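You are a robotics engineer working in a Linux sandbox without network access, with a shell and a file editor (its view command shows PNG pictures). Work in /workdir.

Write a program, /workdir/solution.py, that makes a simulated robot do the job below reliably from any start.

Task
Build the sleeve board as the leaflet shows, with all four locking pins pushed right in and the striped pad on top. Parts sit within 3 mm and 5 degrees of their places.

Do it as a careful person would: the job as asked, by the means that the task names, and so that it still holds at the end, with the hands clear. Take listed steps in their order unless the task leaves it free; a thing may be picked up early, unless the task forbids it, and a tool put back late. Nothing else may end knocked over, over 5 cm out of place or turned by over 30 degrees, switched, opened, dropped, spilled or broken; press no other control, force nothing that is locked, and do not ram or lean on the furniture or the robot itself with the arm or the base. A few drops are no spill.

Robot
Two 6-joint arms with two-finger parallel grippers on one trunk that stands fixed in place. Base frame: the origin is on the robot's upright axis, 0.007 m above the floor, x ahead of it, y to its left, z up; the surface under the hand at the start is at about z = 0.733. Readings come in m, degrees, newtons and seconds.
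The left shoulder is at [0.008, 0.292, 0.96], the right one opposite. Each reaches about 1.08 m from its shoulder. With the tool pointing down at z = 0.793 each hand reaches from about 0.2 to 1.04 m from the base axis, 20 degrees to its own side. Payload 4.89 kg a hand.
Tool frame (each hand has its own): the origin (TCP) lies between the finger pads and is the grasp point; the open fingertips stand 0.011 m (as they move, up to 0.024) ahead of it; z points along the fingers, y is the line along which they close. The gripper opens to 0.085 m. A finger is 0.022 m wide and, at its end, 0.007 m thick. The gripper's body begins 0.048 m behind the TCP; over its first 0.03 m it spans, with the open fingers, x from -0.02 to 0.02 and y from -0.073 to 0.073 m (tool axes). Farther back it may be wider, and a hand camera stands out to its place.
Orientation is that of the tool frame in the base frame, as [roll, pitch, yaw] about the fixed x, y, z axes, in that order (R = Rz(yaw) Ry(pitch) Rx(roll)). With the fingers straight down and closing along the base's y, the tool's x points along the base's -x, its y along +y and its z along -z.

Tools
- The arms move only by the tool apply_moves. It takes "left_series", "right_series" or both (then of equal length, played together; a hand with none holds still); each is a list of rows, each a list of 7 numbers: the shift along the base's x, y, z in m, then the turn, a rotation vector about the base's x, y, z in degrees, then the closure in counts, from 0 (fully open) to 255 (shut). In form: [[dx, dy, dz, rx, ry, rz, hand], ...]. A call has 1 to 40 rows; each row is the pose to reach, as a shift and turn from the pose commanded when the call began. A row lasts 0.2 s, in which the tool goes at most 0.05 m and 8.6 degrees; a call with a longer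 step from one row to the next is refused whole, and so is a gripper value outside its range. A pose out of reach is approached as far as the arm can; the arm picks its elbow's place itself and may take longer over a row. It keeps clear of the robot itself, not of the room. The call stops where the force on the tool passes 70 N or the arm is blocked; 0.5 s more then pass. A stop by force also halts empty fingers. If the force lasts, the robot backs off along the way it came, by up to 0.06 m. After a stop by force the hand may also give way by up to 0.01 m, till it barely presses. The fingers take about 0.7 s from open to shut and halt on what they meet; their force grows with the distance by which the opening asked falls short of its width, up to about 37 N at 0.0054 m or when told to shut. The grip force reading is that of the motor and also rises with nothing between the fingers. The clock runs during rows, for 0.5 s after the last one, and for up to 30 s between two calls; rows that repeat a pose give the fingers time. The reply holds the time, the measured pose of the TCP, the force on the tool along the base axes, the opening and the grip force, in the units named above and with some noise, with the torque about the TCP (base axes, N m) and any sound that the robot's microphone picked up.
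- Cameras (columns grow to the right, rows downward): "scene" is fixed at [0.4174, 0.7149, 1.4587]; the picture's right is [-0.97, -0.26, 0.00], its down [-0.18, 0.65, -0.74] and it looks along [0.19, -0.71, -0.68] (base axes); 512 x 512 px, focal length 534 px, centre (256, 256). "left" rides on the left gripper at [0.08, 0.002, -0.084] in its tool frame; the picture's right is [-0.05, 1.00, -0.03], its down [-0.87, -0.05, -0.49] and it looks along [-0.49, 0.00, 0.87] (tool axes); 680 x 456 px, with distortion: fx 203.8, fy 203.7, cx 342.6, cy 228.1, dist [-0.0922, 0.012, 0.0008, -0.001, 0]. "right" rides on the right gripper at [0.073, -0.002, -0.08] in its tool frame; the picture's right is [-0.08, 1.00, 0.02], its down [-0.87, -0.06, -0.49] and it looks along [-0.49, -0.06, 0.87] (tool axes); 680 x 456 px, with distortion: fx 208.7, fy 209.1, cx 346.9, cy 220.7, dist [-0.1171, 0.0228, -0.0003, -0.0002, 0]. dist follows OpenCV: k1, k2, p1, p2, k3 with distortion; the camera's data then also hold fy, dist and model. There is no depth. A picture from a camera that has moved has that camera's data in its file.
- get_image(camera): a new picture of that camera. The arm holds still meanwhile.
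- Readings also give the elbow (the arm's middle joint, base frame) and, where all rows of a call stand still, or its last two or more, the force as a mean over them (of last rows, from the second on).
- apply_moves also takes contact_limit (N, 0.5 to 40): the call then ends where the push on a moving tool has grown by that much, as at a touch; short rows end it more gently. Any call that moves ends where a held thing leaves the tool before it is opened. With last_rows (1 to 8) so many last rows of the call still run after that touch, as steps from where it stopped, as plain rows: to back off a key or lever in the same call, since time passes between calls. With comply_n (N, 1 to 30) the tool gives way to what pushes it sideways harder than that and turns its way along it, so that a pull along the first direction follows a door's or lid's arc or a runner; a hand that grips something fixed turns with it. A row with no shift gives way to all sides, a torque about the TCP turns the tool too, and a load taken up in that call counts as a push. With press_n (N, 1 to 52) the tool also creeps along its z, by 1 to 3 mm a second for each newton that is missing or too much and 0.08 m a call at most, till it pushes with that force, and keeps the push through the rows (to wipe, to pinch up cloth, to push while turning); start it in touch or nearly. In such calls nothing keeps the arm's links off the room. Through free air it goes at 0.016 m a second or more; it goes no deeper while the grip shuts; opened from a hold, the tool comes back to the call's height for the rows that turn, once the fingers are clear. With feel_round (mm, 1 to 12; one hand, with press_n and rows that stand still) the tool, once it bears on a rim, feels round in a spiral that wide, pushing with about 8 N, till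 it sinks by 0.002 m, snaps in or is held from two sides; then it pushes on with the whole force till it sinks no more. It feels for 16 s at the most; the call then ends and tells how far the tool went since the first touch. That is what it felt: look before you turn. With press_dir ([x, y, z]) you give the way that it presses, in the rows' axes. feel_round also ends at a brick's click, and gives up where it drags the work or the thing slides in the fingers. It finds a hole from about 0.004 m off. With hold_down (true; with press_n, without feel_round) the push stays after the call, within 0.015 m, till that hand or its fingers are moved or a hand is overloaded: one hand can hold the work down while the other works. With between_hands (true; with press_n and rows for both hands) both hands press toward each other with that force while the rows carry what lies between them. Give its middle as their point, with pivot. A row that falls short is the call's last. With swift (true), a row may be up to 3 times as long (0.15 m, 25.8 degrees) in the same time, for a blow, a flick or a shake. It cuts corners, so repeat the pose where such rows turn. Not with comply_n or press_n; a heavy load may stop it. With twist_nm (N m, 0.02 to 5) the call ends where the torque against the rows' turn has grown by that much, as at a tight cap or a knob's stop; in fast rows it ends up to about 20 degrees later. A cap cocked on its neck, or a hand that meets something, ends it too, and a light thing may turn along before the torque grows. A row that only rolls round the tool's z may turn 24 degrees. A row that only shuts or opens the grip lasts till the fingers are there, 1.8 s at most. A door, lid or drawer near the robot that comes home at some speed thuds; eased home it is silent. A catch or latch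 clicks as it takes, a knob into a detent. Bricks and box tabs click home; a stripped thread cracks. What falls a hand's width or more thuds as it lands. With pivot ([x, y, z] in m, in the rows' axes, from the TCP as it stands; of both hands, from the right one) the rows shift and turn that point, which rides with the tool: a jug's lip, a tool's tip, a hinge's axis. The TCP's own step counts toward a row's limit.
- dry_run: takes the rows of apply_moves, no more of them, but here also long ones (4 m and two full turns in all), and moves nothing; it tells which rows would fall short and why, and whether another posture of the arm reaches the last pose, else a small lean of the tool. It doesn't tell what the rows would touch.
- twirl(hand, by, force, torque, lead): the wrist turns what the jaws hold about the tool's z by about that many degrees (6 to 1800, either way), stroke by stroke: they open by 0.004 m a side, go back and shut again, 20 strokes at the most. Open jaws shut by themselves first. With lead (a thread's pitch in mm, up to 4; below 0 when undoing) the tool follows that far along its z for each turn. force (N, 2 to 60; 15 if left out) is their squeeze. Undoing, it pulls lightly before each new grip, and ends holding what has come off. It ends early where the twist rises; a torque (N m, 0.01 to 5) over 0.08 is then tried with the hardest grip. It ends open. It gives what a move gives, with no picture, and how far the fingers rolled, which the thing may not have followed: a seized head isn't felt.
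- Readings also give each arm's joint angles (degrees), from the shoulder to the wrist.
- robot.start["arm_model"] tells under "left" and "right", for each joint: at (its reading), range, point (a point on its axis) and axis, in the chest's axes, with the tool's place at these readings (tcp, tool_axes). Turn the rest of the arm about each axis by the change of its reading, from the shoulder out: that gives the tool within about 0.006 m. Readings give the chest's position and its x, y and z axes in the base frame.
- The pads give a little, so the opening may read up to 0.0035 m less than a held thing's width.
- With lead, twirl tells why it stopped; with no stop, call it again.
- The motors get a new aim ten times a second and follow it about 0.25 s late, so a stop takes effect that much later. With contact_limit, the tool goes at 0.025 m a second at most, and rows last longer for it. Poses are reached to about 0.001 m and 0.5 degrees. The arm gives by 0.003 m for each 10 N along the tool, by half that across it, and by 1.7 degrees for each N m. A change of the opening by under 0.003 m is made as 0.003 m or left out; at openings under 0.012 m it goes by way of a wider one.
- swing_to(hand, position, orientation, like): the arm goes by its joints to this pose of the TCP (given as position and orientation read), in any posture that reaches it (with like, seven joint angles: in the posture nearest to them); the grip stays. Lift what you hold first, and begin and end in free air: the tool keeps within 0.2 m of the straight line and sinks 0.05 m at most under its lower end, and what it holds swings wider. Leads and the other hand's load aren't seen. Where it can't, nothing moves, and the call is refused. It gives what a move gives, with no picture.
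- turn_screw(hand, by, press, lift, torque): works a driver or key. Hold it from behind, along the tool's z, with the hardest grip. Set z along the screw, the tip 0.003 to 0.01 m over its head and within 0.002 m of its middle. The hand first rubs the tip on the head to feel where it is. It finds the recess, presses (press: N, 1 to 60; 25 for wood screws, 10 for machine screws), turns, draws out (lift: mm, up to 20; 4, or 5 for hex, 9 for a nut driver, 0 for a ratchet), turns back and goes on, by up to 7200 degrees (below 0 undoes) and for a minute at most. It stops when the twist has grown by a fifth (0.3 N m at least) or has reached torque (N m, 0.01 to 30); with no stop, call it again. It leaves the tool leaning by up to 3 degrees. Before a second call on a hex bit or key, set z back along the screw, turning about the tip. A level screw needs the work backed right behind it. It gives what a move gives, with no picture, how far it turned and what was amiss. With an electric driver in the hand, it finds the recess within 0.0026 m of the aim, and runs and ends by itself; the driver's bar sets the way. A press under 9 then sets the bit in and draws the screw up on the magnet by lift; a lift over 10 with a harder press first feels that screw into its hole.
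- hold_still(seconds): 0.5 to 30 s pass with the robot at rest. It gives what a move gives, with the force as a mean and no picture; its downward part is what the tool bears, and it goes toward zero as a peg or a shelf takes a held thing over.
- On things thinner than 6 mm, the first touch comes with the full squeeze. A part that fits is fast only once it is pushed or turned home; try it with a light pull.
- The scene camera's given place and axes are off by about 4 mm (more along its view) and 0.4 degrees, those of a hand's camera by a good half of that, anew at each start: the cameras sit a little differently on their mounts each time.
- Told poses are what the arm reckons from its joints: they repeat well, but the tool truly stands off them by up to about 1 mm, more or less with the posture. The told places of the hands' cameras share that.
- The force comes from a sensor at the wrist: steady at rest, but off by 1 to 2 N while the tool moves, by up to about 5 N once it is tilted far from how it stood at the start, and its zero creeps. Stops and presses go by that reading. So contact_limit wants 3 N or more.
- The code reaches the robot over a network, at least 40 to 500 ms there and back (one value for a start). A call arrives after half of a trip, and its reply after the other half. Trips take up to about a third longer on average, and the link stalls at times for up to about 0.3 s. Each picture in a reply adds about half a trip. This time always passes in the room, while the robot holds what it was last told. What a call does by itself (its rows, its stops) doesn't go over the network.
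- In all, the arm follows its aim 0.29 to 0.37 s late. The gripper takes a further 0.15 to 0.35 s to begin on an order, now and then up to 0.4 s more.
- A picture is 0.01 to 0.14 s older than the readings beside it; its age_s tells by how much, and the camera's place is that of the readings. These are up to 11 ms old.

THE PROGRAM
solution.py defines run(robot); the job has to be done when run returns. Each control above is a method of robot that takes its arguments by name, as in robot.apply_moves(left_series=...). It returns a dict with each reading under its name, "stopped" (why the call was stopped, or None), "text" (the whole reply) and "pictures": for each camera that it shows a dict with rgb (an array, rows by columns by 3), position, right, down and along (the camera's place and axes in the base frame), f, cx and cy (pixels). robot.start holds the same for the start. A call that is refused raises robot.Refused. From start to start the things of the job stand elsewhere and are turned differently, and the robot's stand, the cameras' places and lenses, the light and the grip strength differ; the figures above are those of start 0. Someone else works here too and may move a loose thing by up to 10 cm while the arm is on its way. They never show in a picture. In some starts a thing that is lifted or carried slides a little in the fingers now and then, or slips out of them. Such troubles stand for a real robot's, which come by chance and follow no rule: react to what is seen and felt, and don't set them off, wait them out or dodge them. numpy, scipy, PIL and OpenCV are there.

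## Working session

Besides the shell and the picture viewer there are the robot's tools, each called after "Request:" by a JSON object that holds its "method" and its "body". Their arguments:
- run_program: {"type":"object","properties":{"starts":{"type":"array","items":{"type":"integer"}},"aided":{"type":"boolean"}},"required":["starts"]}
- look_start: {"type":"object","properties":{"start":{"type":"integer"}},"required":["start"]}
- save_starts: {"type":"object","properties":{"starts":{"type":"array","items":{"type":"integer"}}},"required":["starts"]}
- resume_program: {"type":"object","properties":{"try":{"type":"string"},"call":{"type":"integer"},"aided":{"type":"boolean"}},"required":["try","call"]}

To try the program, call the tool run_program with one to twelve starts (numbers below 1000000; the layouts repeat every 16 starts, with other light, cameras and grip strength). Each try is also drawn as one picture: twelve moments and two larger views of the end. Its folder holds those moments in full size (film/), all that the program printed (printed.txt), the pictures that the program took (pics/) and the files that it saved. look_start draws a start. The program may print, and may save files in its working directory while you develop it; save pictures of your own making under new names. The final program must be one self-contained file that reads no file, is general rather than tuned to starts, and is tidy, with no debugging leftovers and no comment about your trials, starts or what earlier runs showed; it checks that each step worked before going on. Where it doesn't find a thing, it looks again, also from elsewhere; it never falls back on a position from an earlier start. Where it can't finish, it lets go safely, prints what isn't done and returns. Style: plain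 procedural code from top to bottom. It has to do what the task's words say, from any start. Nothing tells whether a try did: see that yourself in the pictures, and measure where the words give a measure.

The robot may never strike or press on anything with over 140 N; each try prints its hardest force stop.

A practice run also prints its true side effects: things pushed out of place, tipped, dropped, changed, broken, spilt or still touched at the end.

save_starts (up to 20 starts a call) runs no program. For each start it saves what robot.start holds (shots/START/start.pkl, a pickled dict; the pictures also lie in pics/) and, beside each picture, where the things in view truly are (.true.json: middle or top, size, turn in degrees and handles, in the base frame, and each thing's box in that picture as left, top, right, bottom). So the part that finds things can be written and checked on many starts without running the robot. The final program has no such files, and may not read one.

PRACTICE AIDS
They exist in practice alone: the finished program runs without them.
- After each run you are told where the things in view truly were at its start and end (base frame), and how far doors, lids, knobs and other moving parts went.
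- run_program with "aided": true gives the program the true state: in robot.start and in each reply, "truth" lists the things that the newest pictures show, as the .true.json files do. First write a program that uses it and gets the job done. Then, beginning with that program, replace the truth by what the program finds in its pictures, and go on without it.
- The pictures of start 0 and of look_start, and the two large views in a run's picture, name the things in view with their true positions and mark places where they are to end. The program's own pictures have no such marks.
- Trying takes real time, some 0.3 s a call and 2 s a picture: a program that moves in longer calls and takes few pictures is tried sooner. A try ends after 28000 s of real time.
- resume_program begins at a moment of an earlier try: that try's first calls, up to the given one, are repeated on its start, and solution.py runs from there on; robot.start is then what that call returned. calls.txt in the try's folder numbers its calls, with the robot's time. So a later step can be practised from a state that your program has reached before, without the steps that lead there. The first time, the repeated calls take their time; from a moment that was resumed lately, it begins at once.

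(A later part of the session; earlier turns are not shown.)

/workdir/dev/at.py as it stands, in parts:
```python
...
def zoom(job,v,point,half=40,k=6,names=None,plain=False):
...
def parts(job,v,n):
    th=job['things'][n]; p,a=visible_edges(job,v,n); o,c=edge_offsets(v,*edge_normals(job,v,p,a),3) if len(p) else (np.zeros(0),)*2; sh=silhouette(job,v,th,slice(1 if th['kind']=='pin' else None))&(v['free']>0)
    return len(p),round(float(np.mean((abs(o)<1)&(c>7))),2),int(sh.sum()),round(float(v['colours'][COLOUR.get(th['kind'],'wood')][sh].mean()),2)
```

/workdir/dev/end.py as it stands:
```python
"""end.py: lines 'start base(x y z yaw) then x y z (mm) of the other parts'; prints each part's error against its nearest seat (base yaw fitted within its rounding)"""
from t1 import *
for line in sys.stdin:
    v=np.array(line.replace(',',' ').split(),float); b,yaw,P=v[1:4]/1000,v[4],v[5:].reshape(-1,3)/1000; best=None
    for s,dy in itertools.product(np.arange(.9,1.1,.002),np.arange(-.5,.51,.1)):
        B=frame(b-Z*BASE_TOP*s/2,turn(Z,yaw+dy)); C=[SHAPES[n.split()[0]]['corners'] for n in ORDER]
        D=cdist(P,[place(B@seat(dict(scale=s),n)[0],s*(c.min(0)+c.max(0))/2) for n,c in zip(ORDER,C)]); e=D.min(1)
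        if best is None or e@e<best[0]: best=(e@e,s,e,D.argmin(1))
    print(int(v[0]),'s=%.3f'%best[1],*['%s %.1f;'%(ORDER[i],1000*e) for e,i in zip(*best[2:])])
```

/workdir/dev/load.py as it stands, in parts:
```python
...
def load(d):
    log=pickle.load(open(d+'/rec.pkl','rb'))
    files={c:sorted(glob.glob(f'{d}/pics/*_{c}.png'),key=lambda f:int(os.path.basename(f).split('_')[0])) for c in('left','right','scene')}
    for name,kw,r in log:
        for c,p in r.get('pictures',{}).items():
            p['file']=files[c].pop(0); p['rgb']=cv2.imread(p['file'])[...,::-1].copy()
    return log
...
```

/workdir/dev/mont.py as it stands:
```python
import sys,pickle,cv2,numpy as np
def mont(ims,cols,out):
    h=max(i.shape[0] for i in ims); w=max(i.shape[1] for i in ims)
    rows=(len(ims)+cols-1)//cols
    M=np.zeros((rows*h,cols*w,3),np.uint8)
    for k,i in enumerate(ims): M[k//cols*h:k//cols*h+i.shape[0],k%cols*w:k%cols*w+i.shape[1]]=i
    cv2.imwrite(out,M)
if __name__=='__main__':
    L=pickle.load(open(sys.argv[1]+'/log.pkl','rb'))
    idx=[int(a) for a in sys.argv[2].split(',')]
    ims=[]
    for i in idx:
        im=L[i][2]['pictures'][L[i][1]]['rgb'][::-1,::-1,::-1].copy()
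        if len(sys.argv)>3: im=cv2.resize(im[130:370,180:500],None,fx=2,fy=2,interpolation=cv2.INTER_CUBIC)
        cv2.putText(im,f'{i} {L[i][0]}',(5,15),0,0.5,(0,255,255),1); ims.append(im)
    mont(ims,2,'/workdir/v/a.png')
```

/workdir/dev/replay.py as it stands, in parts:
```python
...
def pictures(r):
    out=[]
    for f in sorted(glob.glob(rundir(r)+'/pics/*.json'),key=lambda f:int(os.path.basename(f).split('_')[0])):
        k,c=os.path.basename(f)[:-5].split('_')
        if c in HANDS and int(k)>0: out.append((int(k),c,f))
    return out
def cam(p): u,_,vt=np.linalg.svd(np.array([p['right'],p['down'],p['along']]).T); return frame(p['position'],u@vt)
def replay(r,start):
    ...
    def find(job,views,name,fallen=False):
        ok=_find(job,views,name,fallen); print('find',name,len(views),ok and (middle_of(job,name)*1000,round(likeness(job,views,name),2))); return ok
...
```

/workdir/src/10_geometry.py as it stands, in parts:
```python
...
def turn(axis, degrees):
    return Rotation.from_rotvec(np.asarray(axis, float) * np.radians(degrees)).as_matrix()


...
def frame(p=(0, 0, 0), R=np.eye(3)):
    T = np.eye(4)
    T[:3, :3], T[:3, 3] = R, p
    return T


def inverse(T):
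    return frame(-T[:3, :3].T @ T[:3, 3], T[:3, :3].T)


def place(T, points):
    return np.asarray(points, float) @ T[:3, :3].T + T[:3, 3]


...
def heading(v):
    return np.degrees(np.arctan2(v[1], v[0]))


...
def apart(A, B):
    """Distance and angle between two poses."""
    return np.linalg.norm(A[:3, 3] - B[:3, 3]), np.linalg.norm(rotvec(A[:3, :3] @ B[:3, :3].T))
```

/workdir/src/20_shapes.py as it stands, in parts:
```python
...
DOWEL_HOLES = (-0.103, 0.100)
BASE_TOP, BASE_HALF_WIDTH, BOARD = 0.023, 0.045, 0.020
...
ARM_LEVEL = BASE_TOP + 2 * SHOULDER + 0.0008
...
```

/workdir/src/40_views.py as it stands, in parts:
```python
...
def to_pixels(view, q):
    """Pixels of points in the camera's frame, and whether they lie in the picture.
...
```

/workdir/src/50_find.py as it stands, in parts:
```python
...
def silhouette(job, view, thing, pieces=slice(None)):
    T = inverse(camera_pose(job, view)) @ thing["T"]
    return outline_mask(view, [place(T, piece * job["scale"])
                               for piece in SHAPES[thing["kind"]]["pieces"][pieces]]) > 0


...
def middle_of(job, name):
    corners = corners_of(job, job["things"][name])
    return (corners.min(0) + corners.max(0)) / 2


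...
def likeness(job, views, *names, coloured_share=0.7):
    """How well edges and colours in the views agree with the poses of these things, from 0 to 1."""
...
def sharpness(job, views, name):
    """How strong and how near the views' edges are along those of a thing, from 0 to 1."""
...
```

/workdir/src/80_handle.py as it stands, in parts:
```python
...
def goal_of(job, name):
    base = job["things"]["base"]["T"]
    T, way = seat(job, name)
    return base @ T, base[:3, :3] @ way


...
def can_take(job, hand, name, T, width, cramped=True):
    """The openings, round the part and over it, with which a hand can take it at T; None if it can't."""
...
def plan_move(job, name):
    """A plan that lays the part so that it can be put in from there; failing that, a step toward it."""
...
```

```bash
cd /workdir/dev; export OPENBLAS_NUM_THREADS=1; cmp ../solution.py ../final_v2.py && echo same; python3 end.py <<'E'
4013 591 43 757 -97, 611 198 815, 594 68 815, 591 43 871, 592 108 871, 602 199 871, 573 110 758, 584 201 759, 591 43 893
4014 672 -23 758 -86, 661 121 812, 670 0 812, 672 -24 864, 642 35 759, 660 36 865, 652 120 864, 636 120 760, 671 -23 884
4015 638 -29 749 -105, 676 113 803, 644 -5 803, 638 -29 857, 646 32 857, 667 115 857, 629 36 750, 651 120 751, 637 -28 877
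4016 633 -67 745 -87, 625 87 803, 632 -41 803, 632 -67 859, 598 86 747, 615 87 859, 622 -4 858, 603 -4 747, 632 -68 880
E
```

```text
same
4013 s=1.074 post 0.6; knee 0.7; arm 0.2; pin 4 0.5; pin 3 0.7; pin 2 0.8; pin 1 0.6; pad 0.4;
4014 s=0.998 post 0.4; knee 0.9; arm 1.0; pin 2 0.8; pin 4 0.9; pin 3 0.6; pin 1 0.8; pad 1.0;
4015 s=1.014 post 0.7; knee 0.9; arm 0.2; pin 4 0.6; pin 3 0.5; pin 2 0.6; pin 1 0.7; pad 1.4;
4016 s=1.068 post 0.8; knee 0.7; arm 1.1; pin 1 0.5; pin 3 0.5; pin 4 0.8; pin 2 0.6; pad 1.4;
```

Request:
{"method": "run_program", "body": {"starts": [4017,4018,4019,4020]}}

```text
start 4017: the program ran to its end; ended at 719 s after 277 calls; force stops 0; side effects: none; picture: runs/049_start4017/film.png
truly, at the start (base frame, m): base board middle [0.473, 0.058, 0.761], turned -106.0 degrees; straight post middle [0.452, 0.304, 0.809], turned -112.0 degrees; knee post middle [0.814, 0.333, 0.765], turned -107.0 degrees; arm board middle [0.682, 0.036, 0.759], turned -96.0 degrees; locking pin middle [0.412, -0.221, 0.766], turned -63.0 degrees; locking pin middle [0.433, -0.264, 0.766], turned -63.0 degrees; locking pin middle [0.455, -0.307, 0.766], turned -63.0 degrees; locking pin middle [0.477, -0.35, 0.766], turned -63.0 degrees; dowel middle [0.673, -0.302, 0.762], turned 60.0 degrees; dowel middle [0.618, -0.228, 0.762], turned 172.0 degrees; striped pad middle [0.614, 0.116, 0.759], turned -94.0 degrees; pin rest middle [0.445, -0.285, 0.759], turned -63.0 degrees; post holder middle [0.581, 0.484, 0.762], turned -107.0 degrees; sleeve board leaflet middle [0.874, 0.004, 0.876], turned -99.0 degrees; tape measure middle [0.882, -0.463, 0.783], turned -131.0 degrees
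truly, at the end (base frame, m): base board middle [0.473, 0.053, 0.761], turned -107.0 degrees; straight post middle [0.515, 0.186, 0.813], turned -107.0 degrees; knee post middle [0.48, 0.075, 0.813], turned -107.0 degrees; arm board middle [0.473, 0.053, 0.863], turned -107.0 degrees; locking pin middle [0.484, 0.11, 0.864], turned -107.0 degrees; locking pin middle [0.507, 0.189, 0.864], turned -107.0 degrees; locking pin middle [0.467, 0.115, 0.762], turned -107.0 degrees; locking pin middle [0.492, 0.193, 0.762], turned -107.0 degrees; striped pad middle [0.473, 0.053, 0.883], turned -107.0 degrees; pin rest middle [0.446, -0.288, 0.759], turned -65.0 degrees; post holder middle [0.581, 0.484, 0.762], turned -107.0 degrees
the sleeve board is built

start 4018: the program ran to its end; ended at 805 s after 296 calls; force stops 0; side effects: none; picture: runs/049_start4018/film.png
truly, at the start (base frame, m): base board middle [0.74, -0.002, 0.753], turned -80.0 degrees; straight post middle [0.652, 0.239, 0.805], turned 179.0 degrees; knee post middle [0.74, 0.569, 0.758], turned -112.0 degrees; arm board middle [0.872, -0.018, 0.752], turned -88.0 degrees; locking pin middle [0.709, -0.278, 0.759], turned -87.0 degrees; locking pin middle [0.713, -0.329, 0.759], turned -87.0 degrees; locking pin middle [0.716, -0.38, 0.759], turned -87.0 degrees; locking pin middle [0.719, -0.432, 0.759], turned -87.0 degrees; dowel middle [0.856, -0.398, 0.755], turned -102.0 degrees; dowel middle [0.83, -0.362, 0.755], turned 48.0 degrees; striped pad middle [0.952, 0.041, 0.752], turned -90.0 degrees; pin rest middle [0.715, -0.355, 0.752], turned -87.0 degrees; post holder middle [0.746, 0.374, 0.754], turned -93.0 degrees
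truly, at the end (base frame, m): base board middle [0.741, -0.001, 0.753], turned -80.0 degrees; straight post middle [0.715, 0.146, 0.809], turned 100.0 degrees; knee post middle [0.736, 0.024, 0.809], turned -80.0 degrees; arm board middle [0.74, 0.0, 0.863], turned -80.0 degrees; locking pin middle [0.69, 0.141, 0.756], turned -80.0 degrees; locking pin middle [0.723, 0.059, 0.863], turned -80.0 degrees; locking pin middle [0.706, 0.145, 0.862], turned -80.0 degrees; locking pin middle [0.705, 0.055, 0.755], turned -80.0 degrees; striped pad middle [0.74, -0.001, 0.883], turned -80.0 degrees
pad slipped out of the fingers
the sleeve board is built

start 4019: the program ran to its end; ended at 951 s after 341 calls; force stops 0; side effects: none; picture: runs/049_start4019/film.png
truly, at the start (base frame, m): base board middle [0.687, -0.017, 0.752], turned -96.0 degrees; straight post middle [0.884, 0.296, 0.8], turned -71.0 degrees; knee post middle [0.565, 0.287, 0.756], turned 69.0 degrees; arm board middle [0.942, 0.052, 0.75], turned 91.0 degrees; locking pin middle [0.703, -0.318, 0.757], turned -77.0 degrees; locking pin middle [0.713, -0.364, 0.757], turned -77.0 degrees; locking pin middle [0.723, -0.411, 0.757], turned -77.0 degrees; locking pin middle [0.734, -0.457, 0.757], turned -77.0 degrees; dowel middle [1.008, -0.163, 0.753], turned 117.0 degrees; dowel middle [0.687, -0.234, 0.753], turned 150.0 degrees; striped pad middle [0.833, 0.017, 0.75], turned -88.0 degrees; pin rest middle [0.719, -0.387, 0.75], turned -77.0 degrees
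truly, at the end (base frame, m): base board middle [0.684, -0.008, 0.752], turned -94.0 degrees; straight post middle [0.693, 0.129, 0.803], turned -94.0 degrees; knee post middle [0.685, 0.015, 0.803], turned -94.0 degrees; arm board middle [0.683, -0.008, 0.853], turned -94.0 degrees; locking pin middle [0.669, 0.13, 0.754], turned -94.0 degrees; locking pin middle [0.685, 0.13, 0.853], turned -94.0 degrees; locking pin middle [0.68, 0.049, 0.852], turned -94.0 degrees; locking pin middle [0.664, 0.05, 0.753], turned -94.0 degrees; striped pad middle [0.683, -0.008, 0.871], turned -94.0 degrees
knee isn't where it was
the sleeve board is built

start 4020: the program ran to its end; ended at 914 s after 311 calls; force stops 0; side effects: none; picture: runs/049_start4020/film.png
truly, at the start (base frame, m): base board middle [0.751, 0.05, 0.749], turned -87.0 degrees; straight post middle [0.653, 0.352, 0.799], turned 9.0 degrees; knee post middle [0.947, 0.531, 0.793], turned 101.0 degrees; arm board middle [0.865, 0.078, 0.747], turned -92.0 degrees; locking pin middle [0.768, -0.201, 0.754], turned -127.0 degrees; locking pin middle [0.737, -0.241, 0.754], turned -127.0 degrees; locking pin middle [0.707, -0.28, 0.754], turned -127.0 degrees; locking pin middle [0.677, -0.32, 0.754], turned -127.0 degrees; dowel middle [0.863, -0.283, 0.75], turned 173.0 degrees; dowel middle [0.806, -0.434, 0.75], turned -40.0 degrees; striped pad middle [0.985, -0.051, 0.747], turned -79.0 degrees; pin rest middle [0.723, -0.261, 0.747], turned -127.0 degrees; post holder middle [0.766, 0.47, 0.75], turned -108.0 degrees
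truly, at the end (base frame, m): base board middle [0.751, 0.051, 0.749], turned -88.0 degrees; straight post middle [0.746, 0.196, 0.803], turned -88.0 degrees; knee post middle [0.75, 0.076, 0.803], turned -89.0 degrees; arm board middle [0.75, 0.052, 0.855], turned -88.0 degrees; locking pin middle [0.721, 0.195, 0.751], turned -88.0 degrees; locking pin middle [0.724, 0.11, 0.75], turned -88.0 degrees; locking pin middle [0.741, 0.111, 0.855], turned -88.0 degrees; locking pin middle [0.737, 0.197, 0.854], turned -88.0 degrees; striped pad middle [0.75, 0.052, 0.875], turned -88.0 degrees
no hand could lift pad where it lay
the sleeve board is built
```

```bash
cd /workdir/dev; export OPENBLAS_NUM_THREADS=1; cmp ../solution.py ../final_v2.py && echo same; python3 end.py <<'E'
4017 473 53 761 -107, 515 186 813, 480 75 813, 473 53 863, 484 110 864, 507 189 864, 467 115 762, 492 193 762, 473 53 883
4018 741 -1 753 -80, 715 146 809, 736 24 809, 740 0 863, 690 141 756, 723 59 863, 706 145 862, 705 55 755, 740 -1 883
4019 684 -8 752 -94, 693 129 803, 685 15 803, 683 -8 853, 669 130 754, 685 130 853, 680 49 852, 664 50 753, 683 -8 871
4020 751 51 749 -88, 746 196 803, 750 76 803, 750 52 855, 721 195 751, 724 110 750, 741 111 855, 737 197 854, 750 52 875
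E
python3 - <<'E'
import glob,cv2,json,os,numpy as np
from mont import mont
fs=sorted(glob.glob('/workdir/runs/049_start4019/pics/*.png'),key=lambda f:int(os.path.basename(f).split('_')[0]))[23:32]
ims=[]
for f in fs:
    im=cv2.resize(cv2.imread(f)[::-1,::-1],None,fx=.6,fy=.6); cv2.putText(im,os.path.basename(f)+str(np.round(json.load(open(f[:-3]+'json'))['position'],2)),(5,15),0,.45,(0,255,255)); ims.append(im)
mont(ims,3,'/tmp/k.png')
E
```

```text
same
4017 s=0.964 post 0.3; knee 0.1; arm 0.5; pin 4 0.7; pin 3 0.6; pin 2 0.7; pin 1 0.7; pad 0.2;
4018 s=1.030 post 0.5; knee 1.1; arm 1.5; pin 1 1.6; pin 4 0.7; pin 3 0.7; pin 2 0.6; pad 1.0;
4019 s=0.946 post 0.2; knee 0.6; arm 1.1; pin 1 0.8; pin 3 1.0; pin 4 1.0; pin 2 0.5; pad 1.1;
4020 s=1.000 post 0.1; knee 1.0; arm 1.4; pin 1 0.5; pin 2 0.5; pin 4 0.8; pin 3 1.9; pad 1.4;
```

View /tmp/k.png

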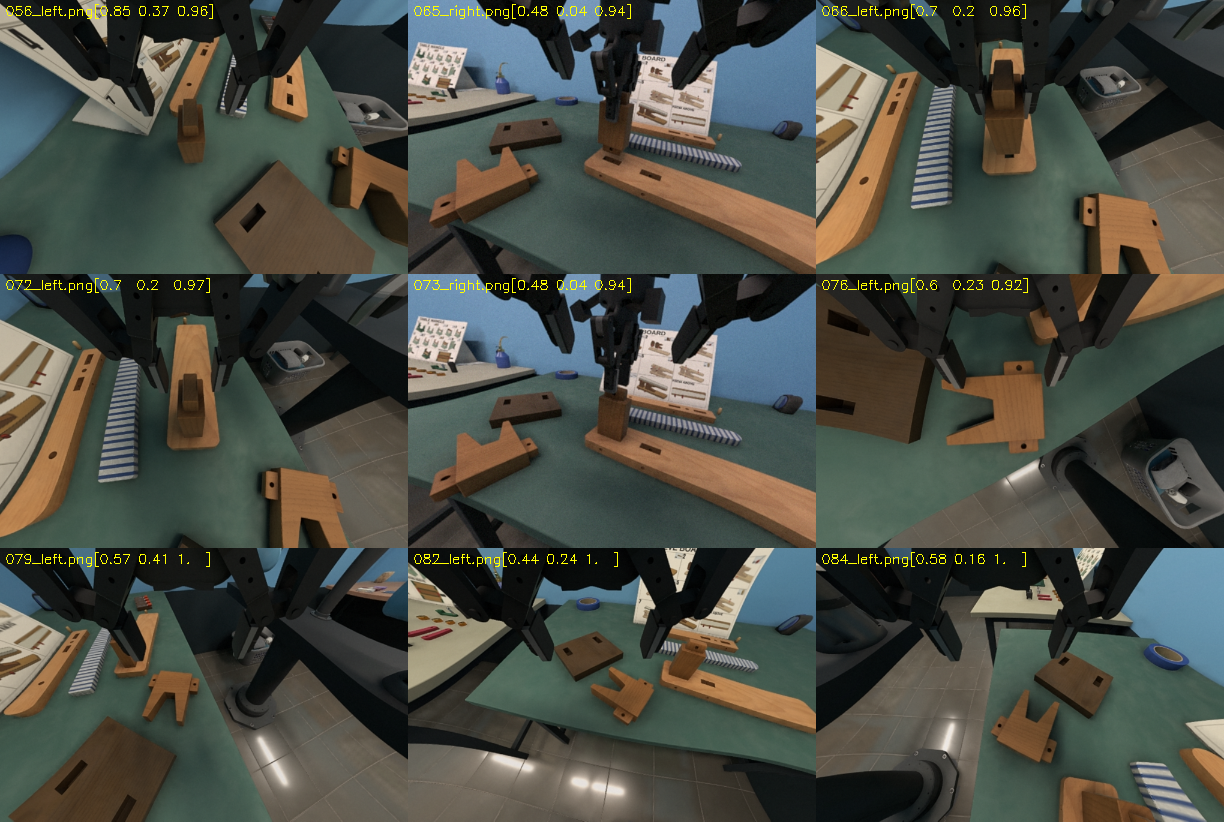

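Request:
{"method": "save_starts", "body": {"starts": [4019]}}

```text
shots/4019: start.pkl, pics/000_scene.true.json, pics/000_right.true.json, pics/000_left.true.json
```

```bash
cd /workdir/dev; export OPENBLAS_NUM_THREADS=1; python3 - <<'E'
import glob,cv2,json,os,numpy as np
from mont import mont
ims=[]
for d in sorted(glob.glob('/workdir/runs/04[6-9]*')):
    fs=sorted(glob.glob(d+'/pics/*.png'),key=lambda f:int(os.path.basename(f).split('_')[0]))
    im=cv2.imread(fs[-4])[::-1,::-1][190:430,110:570]; im=np.uint8(255*(cv2.resize(im,None,fx=.75,fy=.75)/255)**.7); cv2.putText(im,d[-4:],(5,15),0,.5,(0,255,255)); ims.append(im)
mont(ims,4,'/tmp/k.png')
E
```

```text
(no output)
```

View /tmp/k.png

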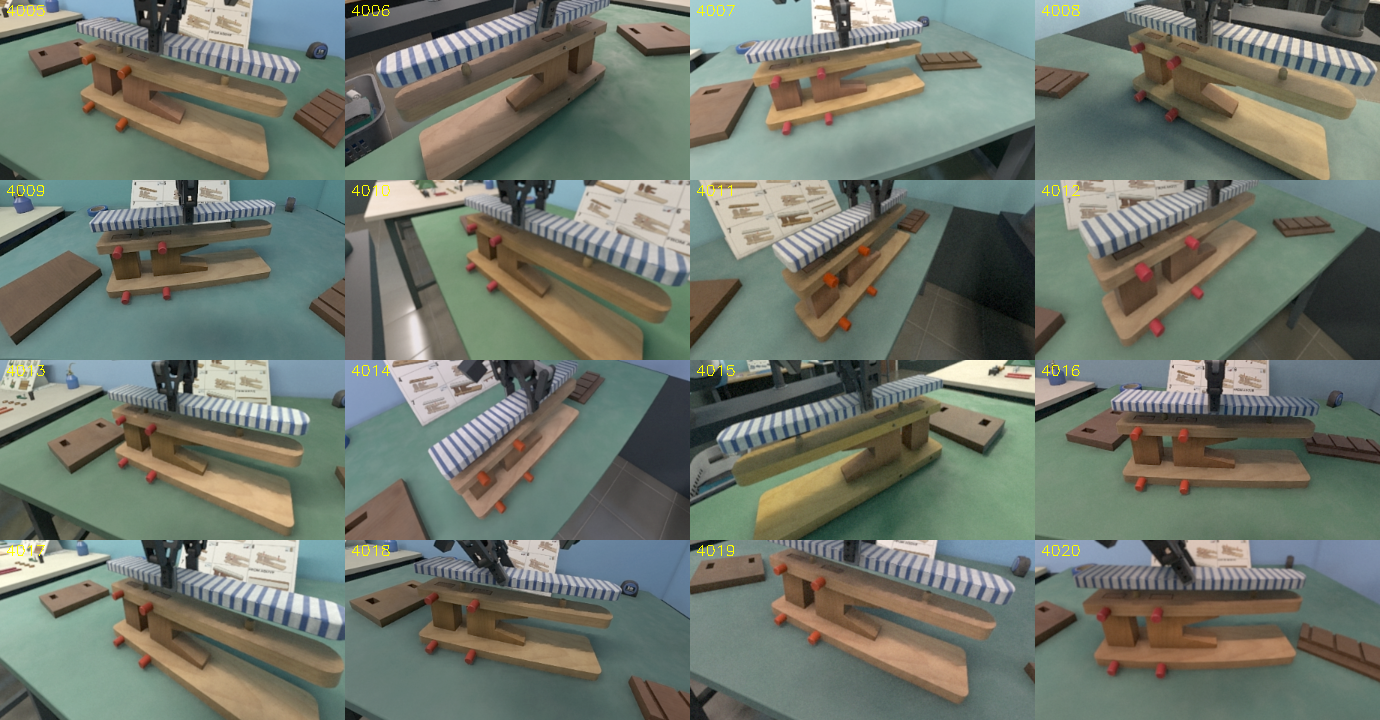

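```bash
cd /workdir/dev; export OPENBLAS_NUM_THREADS=1; cat > dowels_seen.py <<'E'
from replay import *
B={4005:(406,66,749,-92,.956),4006:(643,-58,744,-94,.934),4007:(624,43,760,-81,1.076),4008:(554,72,752,84,1.016),4009:(637,-65,743,-81,1.07),4010:(400,47,761,-87,1.024),4011:(547,-83,755,-98,1.002),4012:(591,-97,757,-81,1.052),4013:(591,43,757,-97,1.074),4014:(672,-23,758,-86,.998),4015:(638,-29,749,-105,1.014),4016:(633,-67,745,-87,1.068),4017:(473,53,761,-107,.964),4018:(741,-1,753,-80,1.03),4019:(684,-8,752,-94,.946),4020:(751,51,749,-88,1.)}
ims=[]
for n,(x,y,z,yaw,s) in B.items():
    T=frame(np.array([x,y,z])/1000-Z*BASE_TOP*s/2,turn(Z,yaw)); P=pictures('04[6-9]_start%d'%n)
    for hx in DOWEL_HOLES:
        p=place(T,s*np.array([hx,0,ARM_LEVEL+BOARD+.005])); best=[]
        for k,c,f in P[:-5][::-1][:2+5*(n in(4018,4020))]:
            l=json.load(open(f)); l['rgb']=cv2.imread(f); q=place(inverse(cam(l)),p); px,ok=to_pixels(dict(lens=l),q)
            if ok and (px[1]<230 or np.linalg.norm(q)<.18): best.append((np.linalg.norm(q),px,l,q))
        d,px,l,q=min(best,key=lambda b:b[0]); h=int(l['f']*.028/q[2]); im=cv2.resize(cv2.getRectSubPix(l['rgb'],(2*h,2*h),tuple(map(float,px))),(140,140),interpolation=cv2.INTER_CUBIC)[::-1,::-1].copy()
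        cv2.putText(im,str(n),(3,12),0,.4,(0,255,255)); ims.append(im)
mont(ims,8,'/tmp/k.png')
E
python3 dowels_seen.py; python3 - <<'E' 2>&1 | tail -16 | cut -c1-160
from replay import *
start=pickle.load(open('/workdir/shots/4019/start.pkl','rb'))
job,views,P,tv=replay('049_start4019',start); T=job['things']['knee']['T']; print(place(T,(.036*job['scale'],0,0))*1000,heading(T[:,0]),T[2,:3])
E
```

```text
find holder 12 (array([714.87, 385.76, 753.37]), np.float64(0.95))
find arm 12 (array([944.02,  50.44, 751.01]), np.float64(0.84))
find rest 12 (array([ 716.71, -388.02,  751.01]), np.float64(0.73))
find post 12 (array([883.38, 294.95, 800.19]), np.float64(0.83))
find pad 20 (array([829.91,  17.16, 750.41]), np.float64(0.82))
find knee 20 (array([557.31, 287.01, 756.08]), np.float64(0.92))
find pin 1 20 (array([ 703.32, -321.71,  756.93]), np.float64(0.94))
find pin 2 20 (array([ 733.73, -459.77,  756.93]), np.float64(0.94))
find pin 3 20 (array([ 713.13, -367.44,  756.93]), np.float64(0.95))
find pin 4 20 (array([ 723.58, -413.84,  756.93]), np.float64(0.95))
find dowel 1 20 (array([ 687.17, -233.5 ,  753.24]), np.float64(0.78))
find dowel 2 20 (array([1008.36, -163.15,  753.24]), np.float64(0.82))
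[564.5  287.01 756.08] 68.76012535699641 [-0.  1.  0.]Traceback (most recent call last):
  File "/workdir/dev/dowels_seen.py", line 9, in <module>
    l=json.load(open(f)); l['rgb']=cv2.imread(f); q=place(inverse(cam(l)),p); px,ok=to_pixels(dict(lens=l),q)
                                                                                    ~~~~~~~~~^^^^^^^^^^^^^^^^
  File "<string>", line 321, in to_pixels
AttributeError: 'NoneType' object has no attribute 'shape'
```

View /tmp/k.png

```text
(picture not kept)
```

```bash
cd /workdir/dev; export OPENBLAS_NUM_THREADS=1; sed -i "s/cv2.imread(f);/cv2.imread(f[:-4]+'png');/" dowels_seen.py; python3 dowels_seen.py; python3 - <<'E' 2>&1 | grep -v "^find" | cut -c1-160
from replay import *
start=pickle.load(open('/workdir/shots/4019/start.pkl','rb'))
job,views,P,tv=replay('049_start4019',start); job['things']['post']['T']=goal_of(job,'post')[0]; job['built'].append('post')
p=plan_move(job,'knee'); w=can_take(job,'left','knee',job['things']['knee']['T']@p['grip'],p['width']); print(w)
while P[0][0]<73: P.pop(0)
tv(job); job['reading']['left_width']=w[1]; v=tv(job); print(v['call'],parts(job,v,'knee'),likeness(job,[v],'knee',coloured_share=.3),sharpness(job,[v],'knee'))
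sh=silhouette(job,v,job['things']['knee'])&(v['free']>0); print({k:round(m[sh].mean(),2) for k,m in v['colours'].items()}, np.median(v['lens']['rgb'][sh],0))
im=zoom(job,v,middle_of(job,'knee'),140,2,['knee']); fr=cv2.resize(np.dstack([v['free']*255]*3)[::-1,::-1],(560,376))
cv2.imwrite('/tmp/n.png',np.hstack([im,np.pad(fr,((0,184),(0,0),(0,0)))]))
E
```

```text
(np.float64(0.05978421452298079), np.float64(0.07778421452298079))
76 (279, 0.1, 16095, 0.41) 0.1039426523297491 0.1956339058020734
{'table': np.float64(0.5), 'wood': np.float64(0.41), 'stripes': np.float64(0.09), 'red': np.float64(0.0)} [83. 95. 70.]Traceback (most recent call last):
  File "/workdir/dev/dowels_seen.py", line 11, in <module>
    d,px,l,q=min(best,key=lambda b:b[0]); h=int(l['f']*.028/q[2]); im=cv2.resize(cv2.getRectSubPix(l['rgb'],(2*h,2*h),tuple(map(float,px))),(140,140),interpolation=cv2.INTER_CUBIC)[::-1,::-1].copy()
             ~~~^^^^^^^^^^^^^^^^^^^^^^^^
ValueError: min() iterable argument is empty
```

View /tmp/k.png

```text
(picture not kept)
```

```bash
cd /workdir/dev; export OPENBLAS_NUM_THREADS=1; rm -f /tmp/k.png; python3 - <<'E'
s=open('dowels_seen.py').read()
s=s.replace("P[:-5][::-1][:2+5*(n in(4018,4020))]","P[:-5][::-1][:24]").replace("if ok and (px[1]<230 or np.linalg.norm(q)<.18): best.append((np.linalg.norm(q),px,l,q))","if ok and np.linalg.norm(q)<.3 and (px[1]<230 or abs(px[0]-l['cx'])<25 and px[1]<290): best.append((np.linalg.norm(q),px,l,q)); break")
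open('dowels_seen.py','w').write(s)
E
python3 dowels_seen.py; ls -la /tmp/k.png; python3 - <<'E' 2>&1 | grep -v "^find" | cut -c1-160
from replay import *
start=pickle.load(open('/workdir/shots/4019/start.pkl','rb'))
job,views,P,tv=replay('049_start4019',start); job['things']['post']['T']=goal_of(job,'post')[0]; job['built'].append('post')
vs=[]
while P[0][0]<85: vs.append(tv(job)); print(vs[-1]['call'],round(likeness(job,vs[-1:],'knee'),2),end='; ')
T=job['things']['knee']['T']; find(job,vs[-3:],'knee',True); U=job['things']['knee']['T']; print((U-T)[:3,3]*1000,apart(T,U),likeness(job,vs[-4:-3],'knee'))
E
```

```text
-rw-r--r-- 1 agent agent 679789 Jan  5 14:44 /tmp/k.png
56 0.74; 65 0.75; 66 0.87; 72 0.89; 73 0.73; 76 0.06; 79 0.08; 82 0.04; 84 0.12;    found knee 3 [596.27 252.84 756.08] [-0.  57.3 -0. ]
[ 40.06 -34.49   0.  ] (np.float64(0.0528634727965745), np.float64(1.5951937283926996)) 0.8451327433628318
```

View /tmp/k.png

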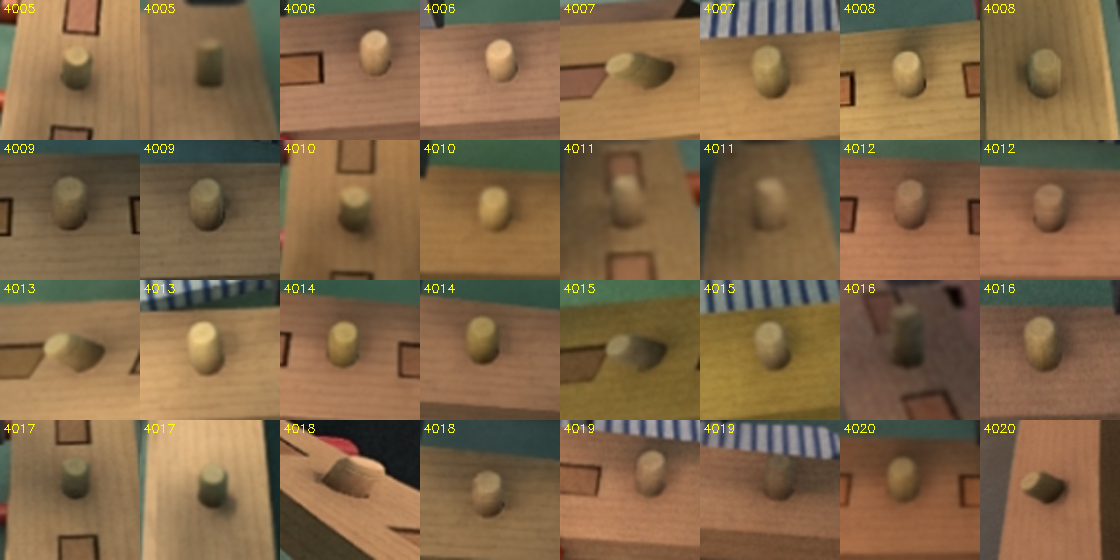

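```bash
cd /workdir; cmp solution.py final_v2.py && cmp solution.py runs/049_start4020/solution.py && cmp solution.py runs/046_start4005/solution.py && echo identical; grep -n "#" solution.py | cut -c1-130; grep -n "print(\|^import\|^from" solution.py
```

```text
identical
24:# ---------------------------------------------------------------- geometry
79:# ---------------------------------------------------------------- the kit
80:# Sizes are those of a kit of scale 1; the scale of the kit at hand is measured.
81:# Boards have x from the slots to the far end and z up from their underside, posts have
82:# their origin midway between the tenons, pins and dowels have z along their axis.
191:# ---------------------------------------------------------------- the arms
300:# ---------------------------------------------------------------- pictures
422:# ---------------------------------------------------------------- fitting shapes to edges
551:# ---------------------------------------------------------------- finding things
1006:# ---------------------------------------------------------------- moving
1291:# ---------------------------------------------------------------- looking round
1294:# Where a hand looks down from: behind the table's front edge, out to its own side, and its turn.
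1466:# ---------------------------------------------------------------- gripping
1473:# Where the fingers can pinch each kind of part: the point, the closing direction and the width.
1779:# ---------------------------------------------------------------- putting parts in
2160:# ---------------------------------------------------------------- the job
2:import copy
3:import functools
4:import itertools
6:import cv2
7:import numpy as np
8:from scipy import ndimage
9:from scipy.spatial import ConvexHull
10:from scipy.spatial.distance import cdist
11:from scipy.spatial.transform import Rotation
2168:        print(setback)
2206:        print("the hands couldn't be taken clear")
2208:    print("not done, or not seen to be home: " + ", ".join(undone) if undone else "the sleeve board is built")
```

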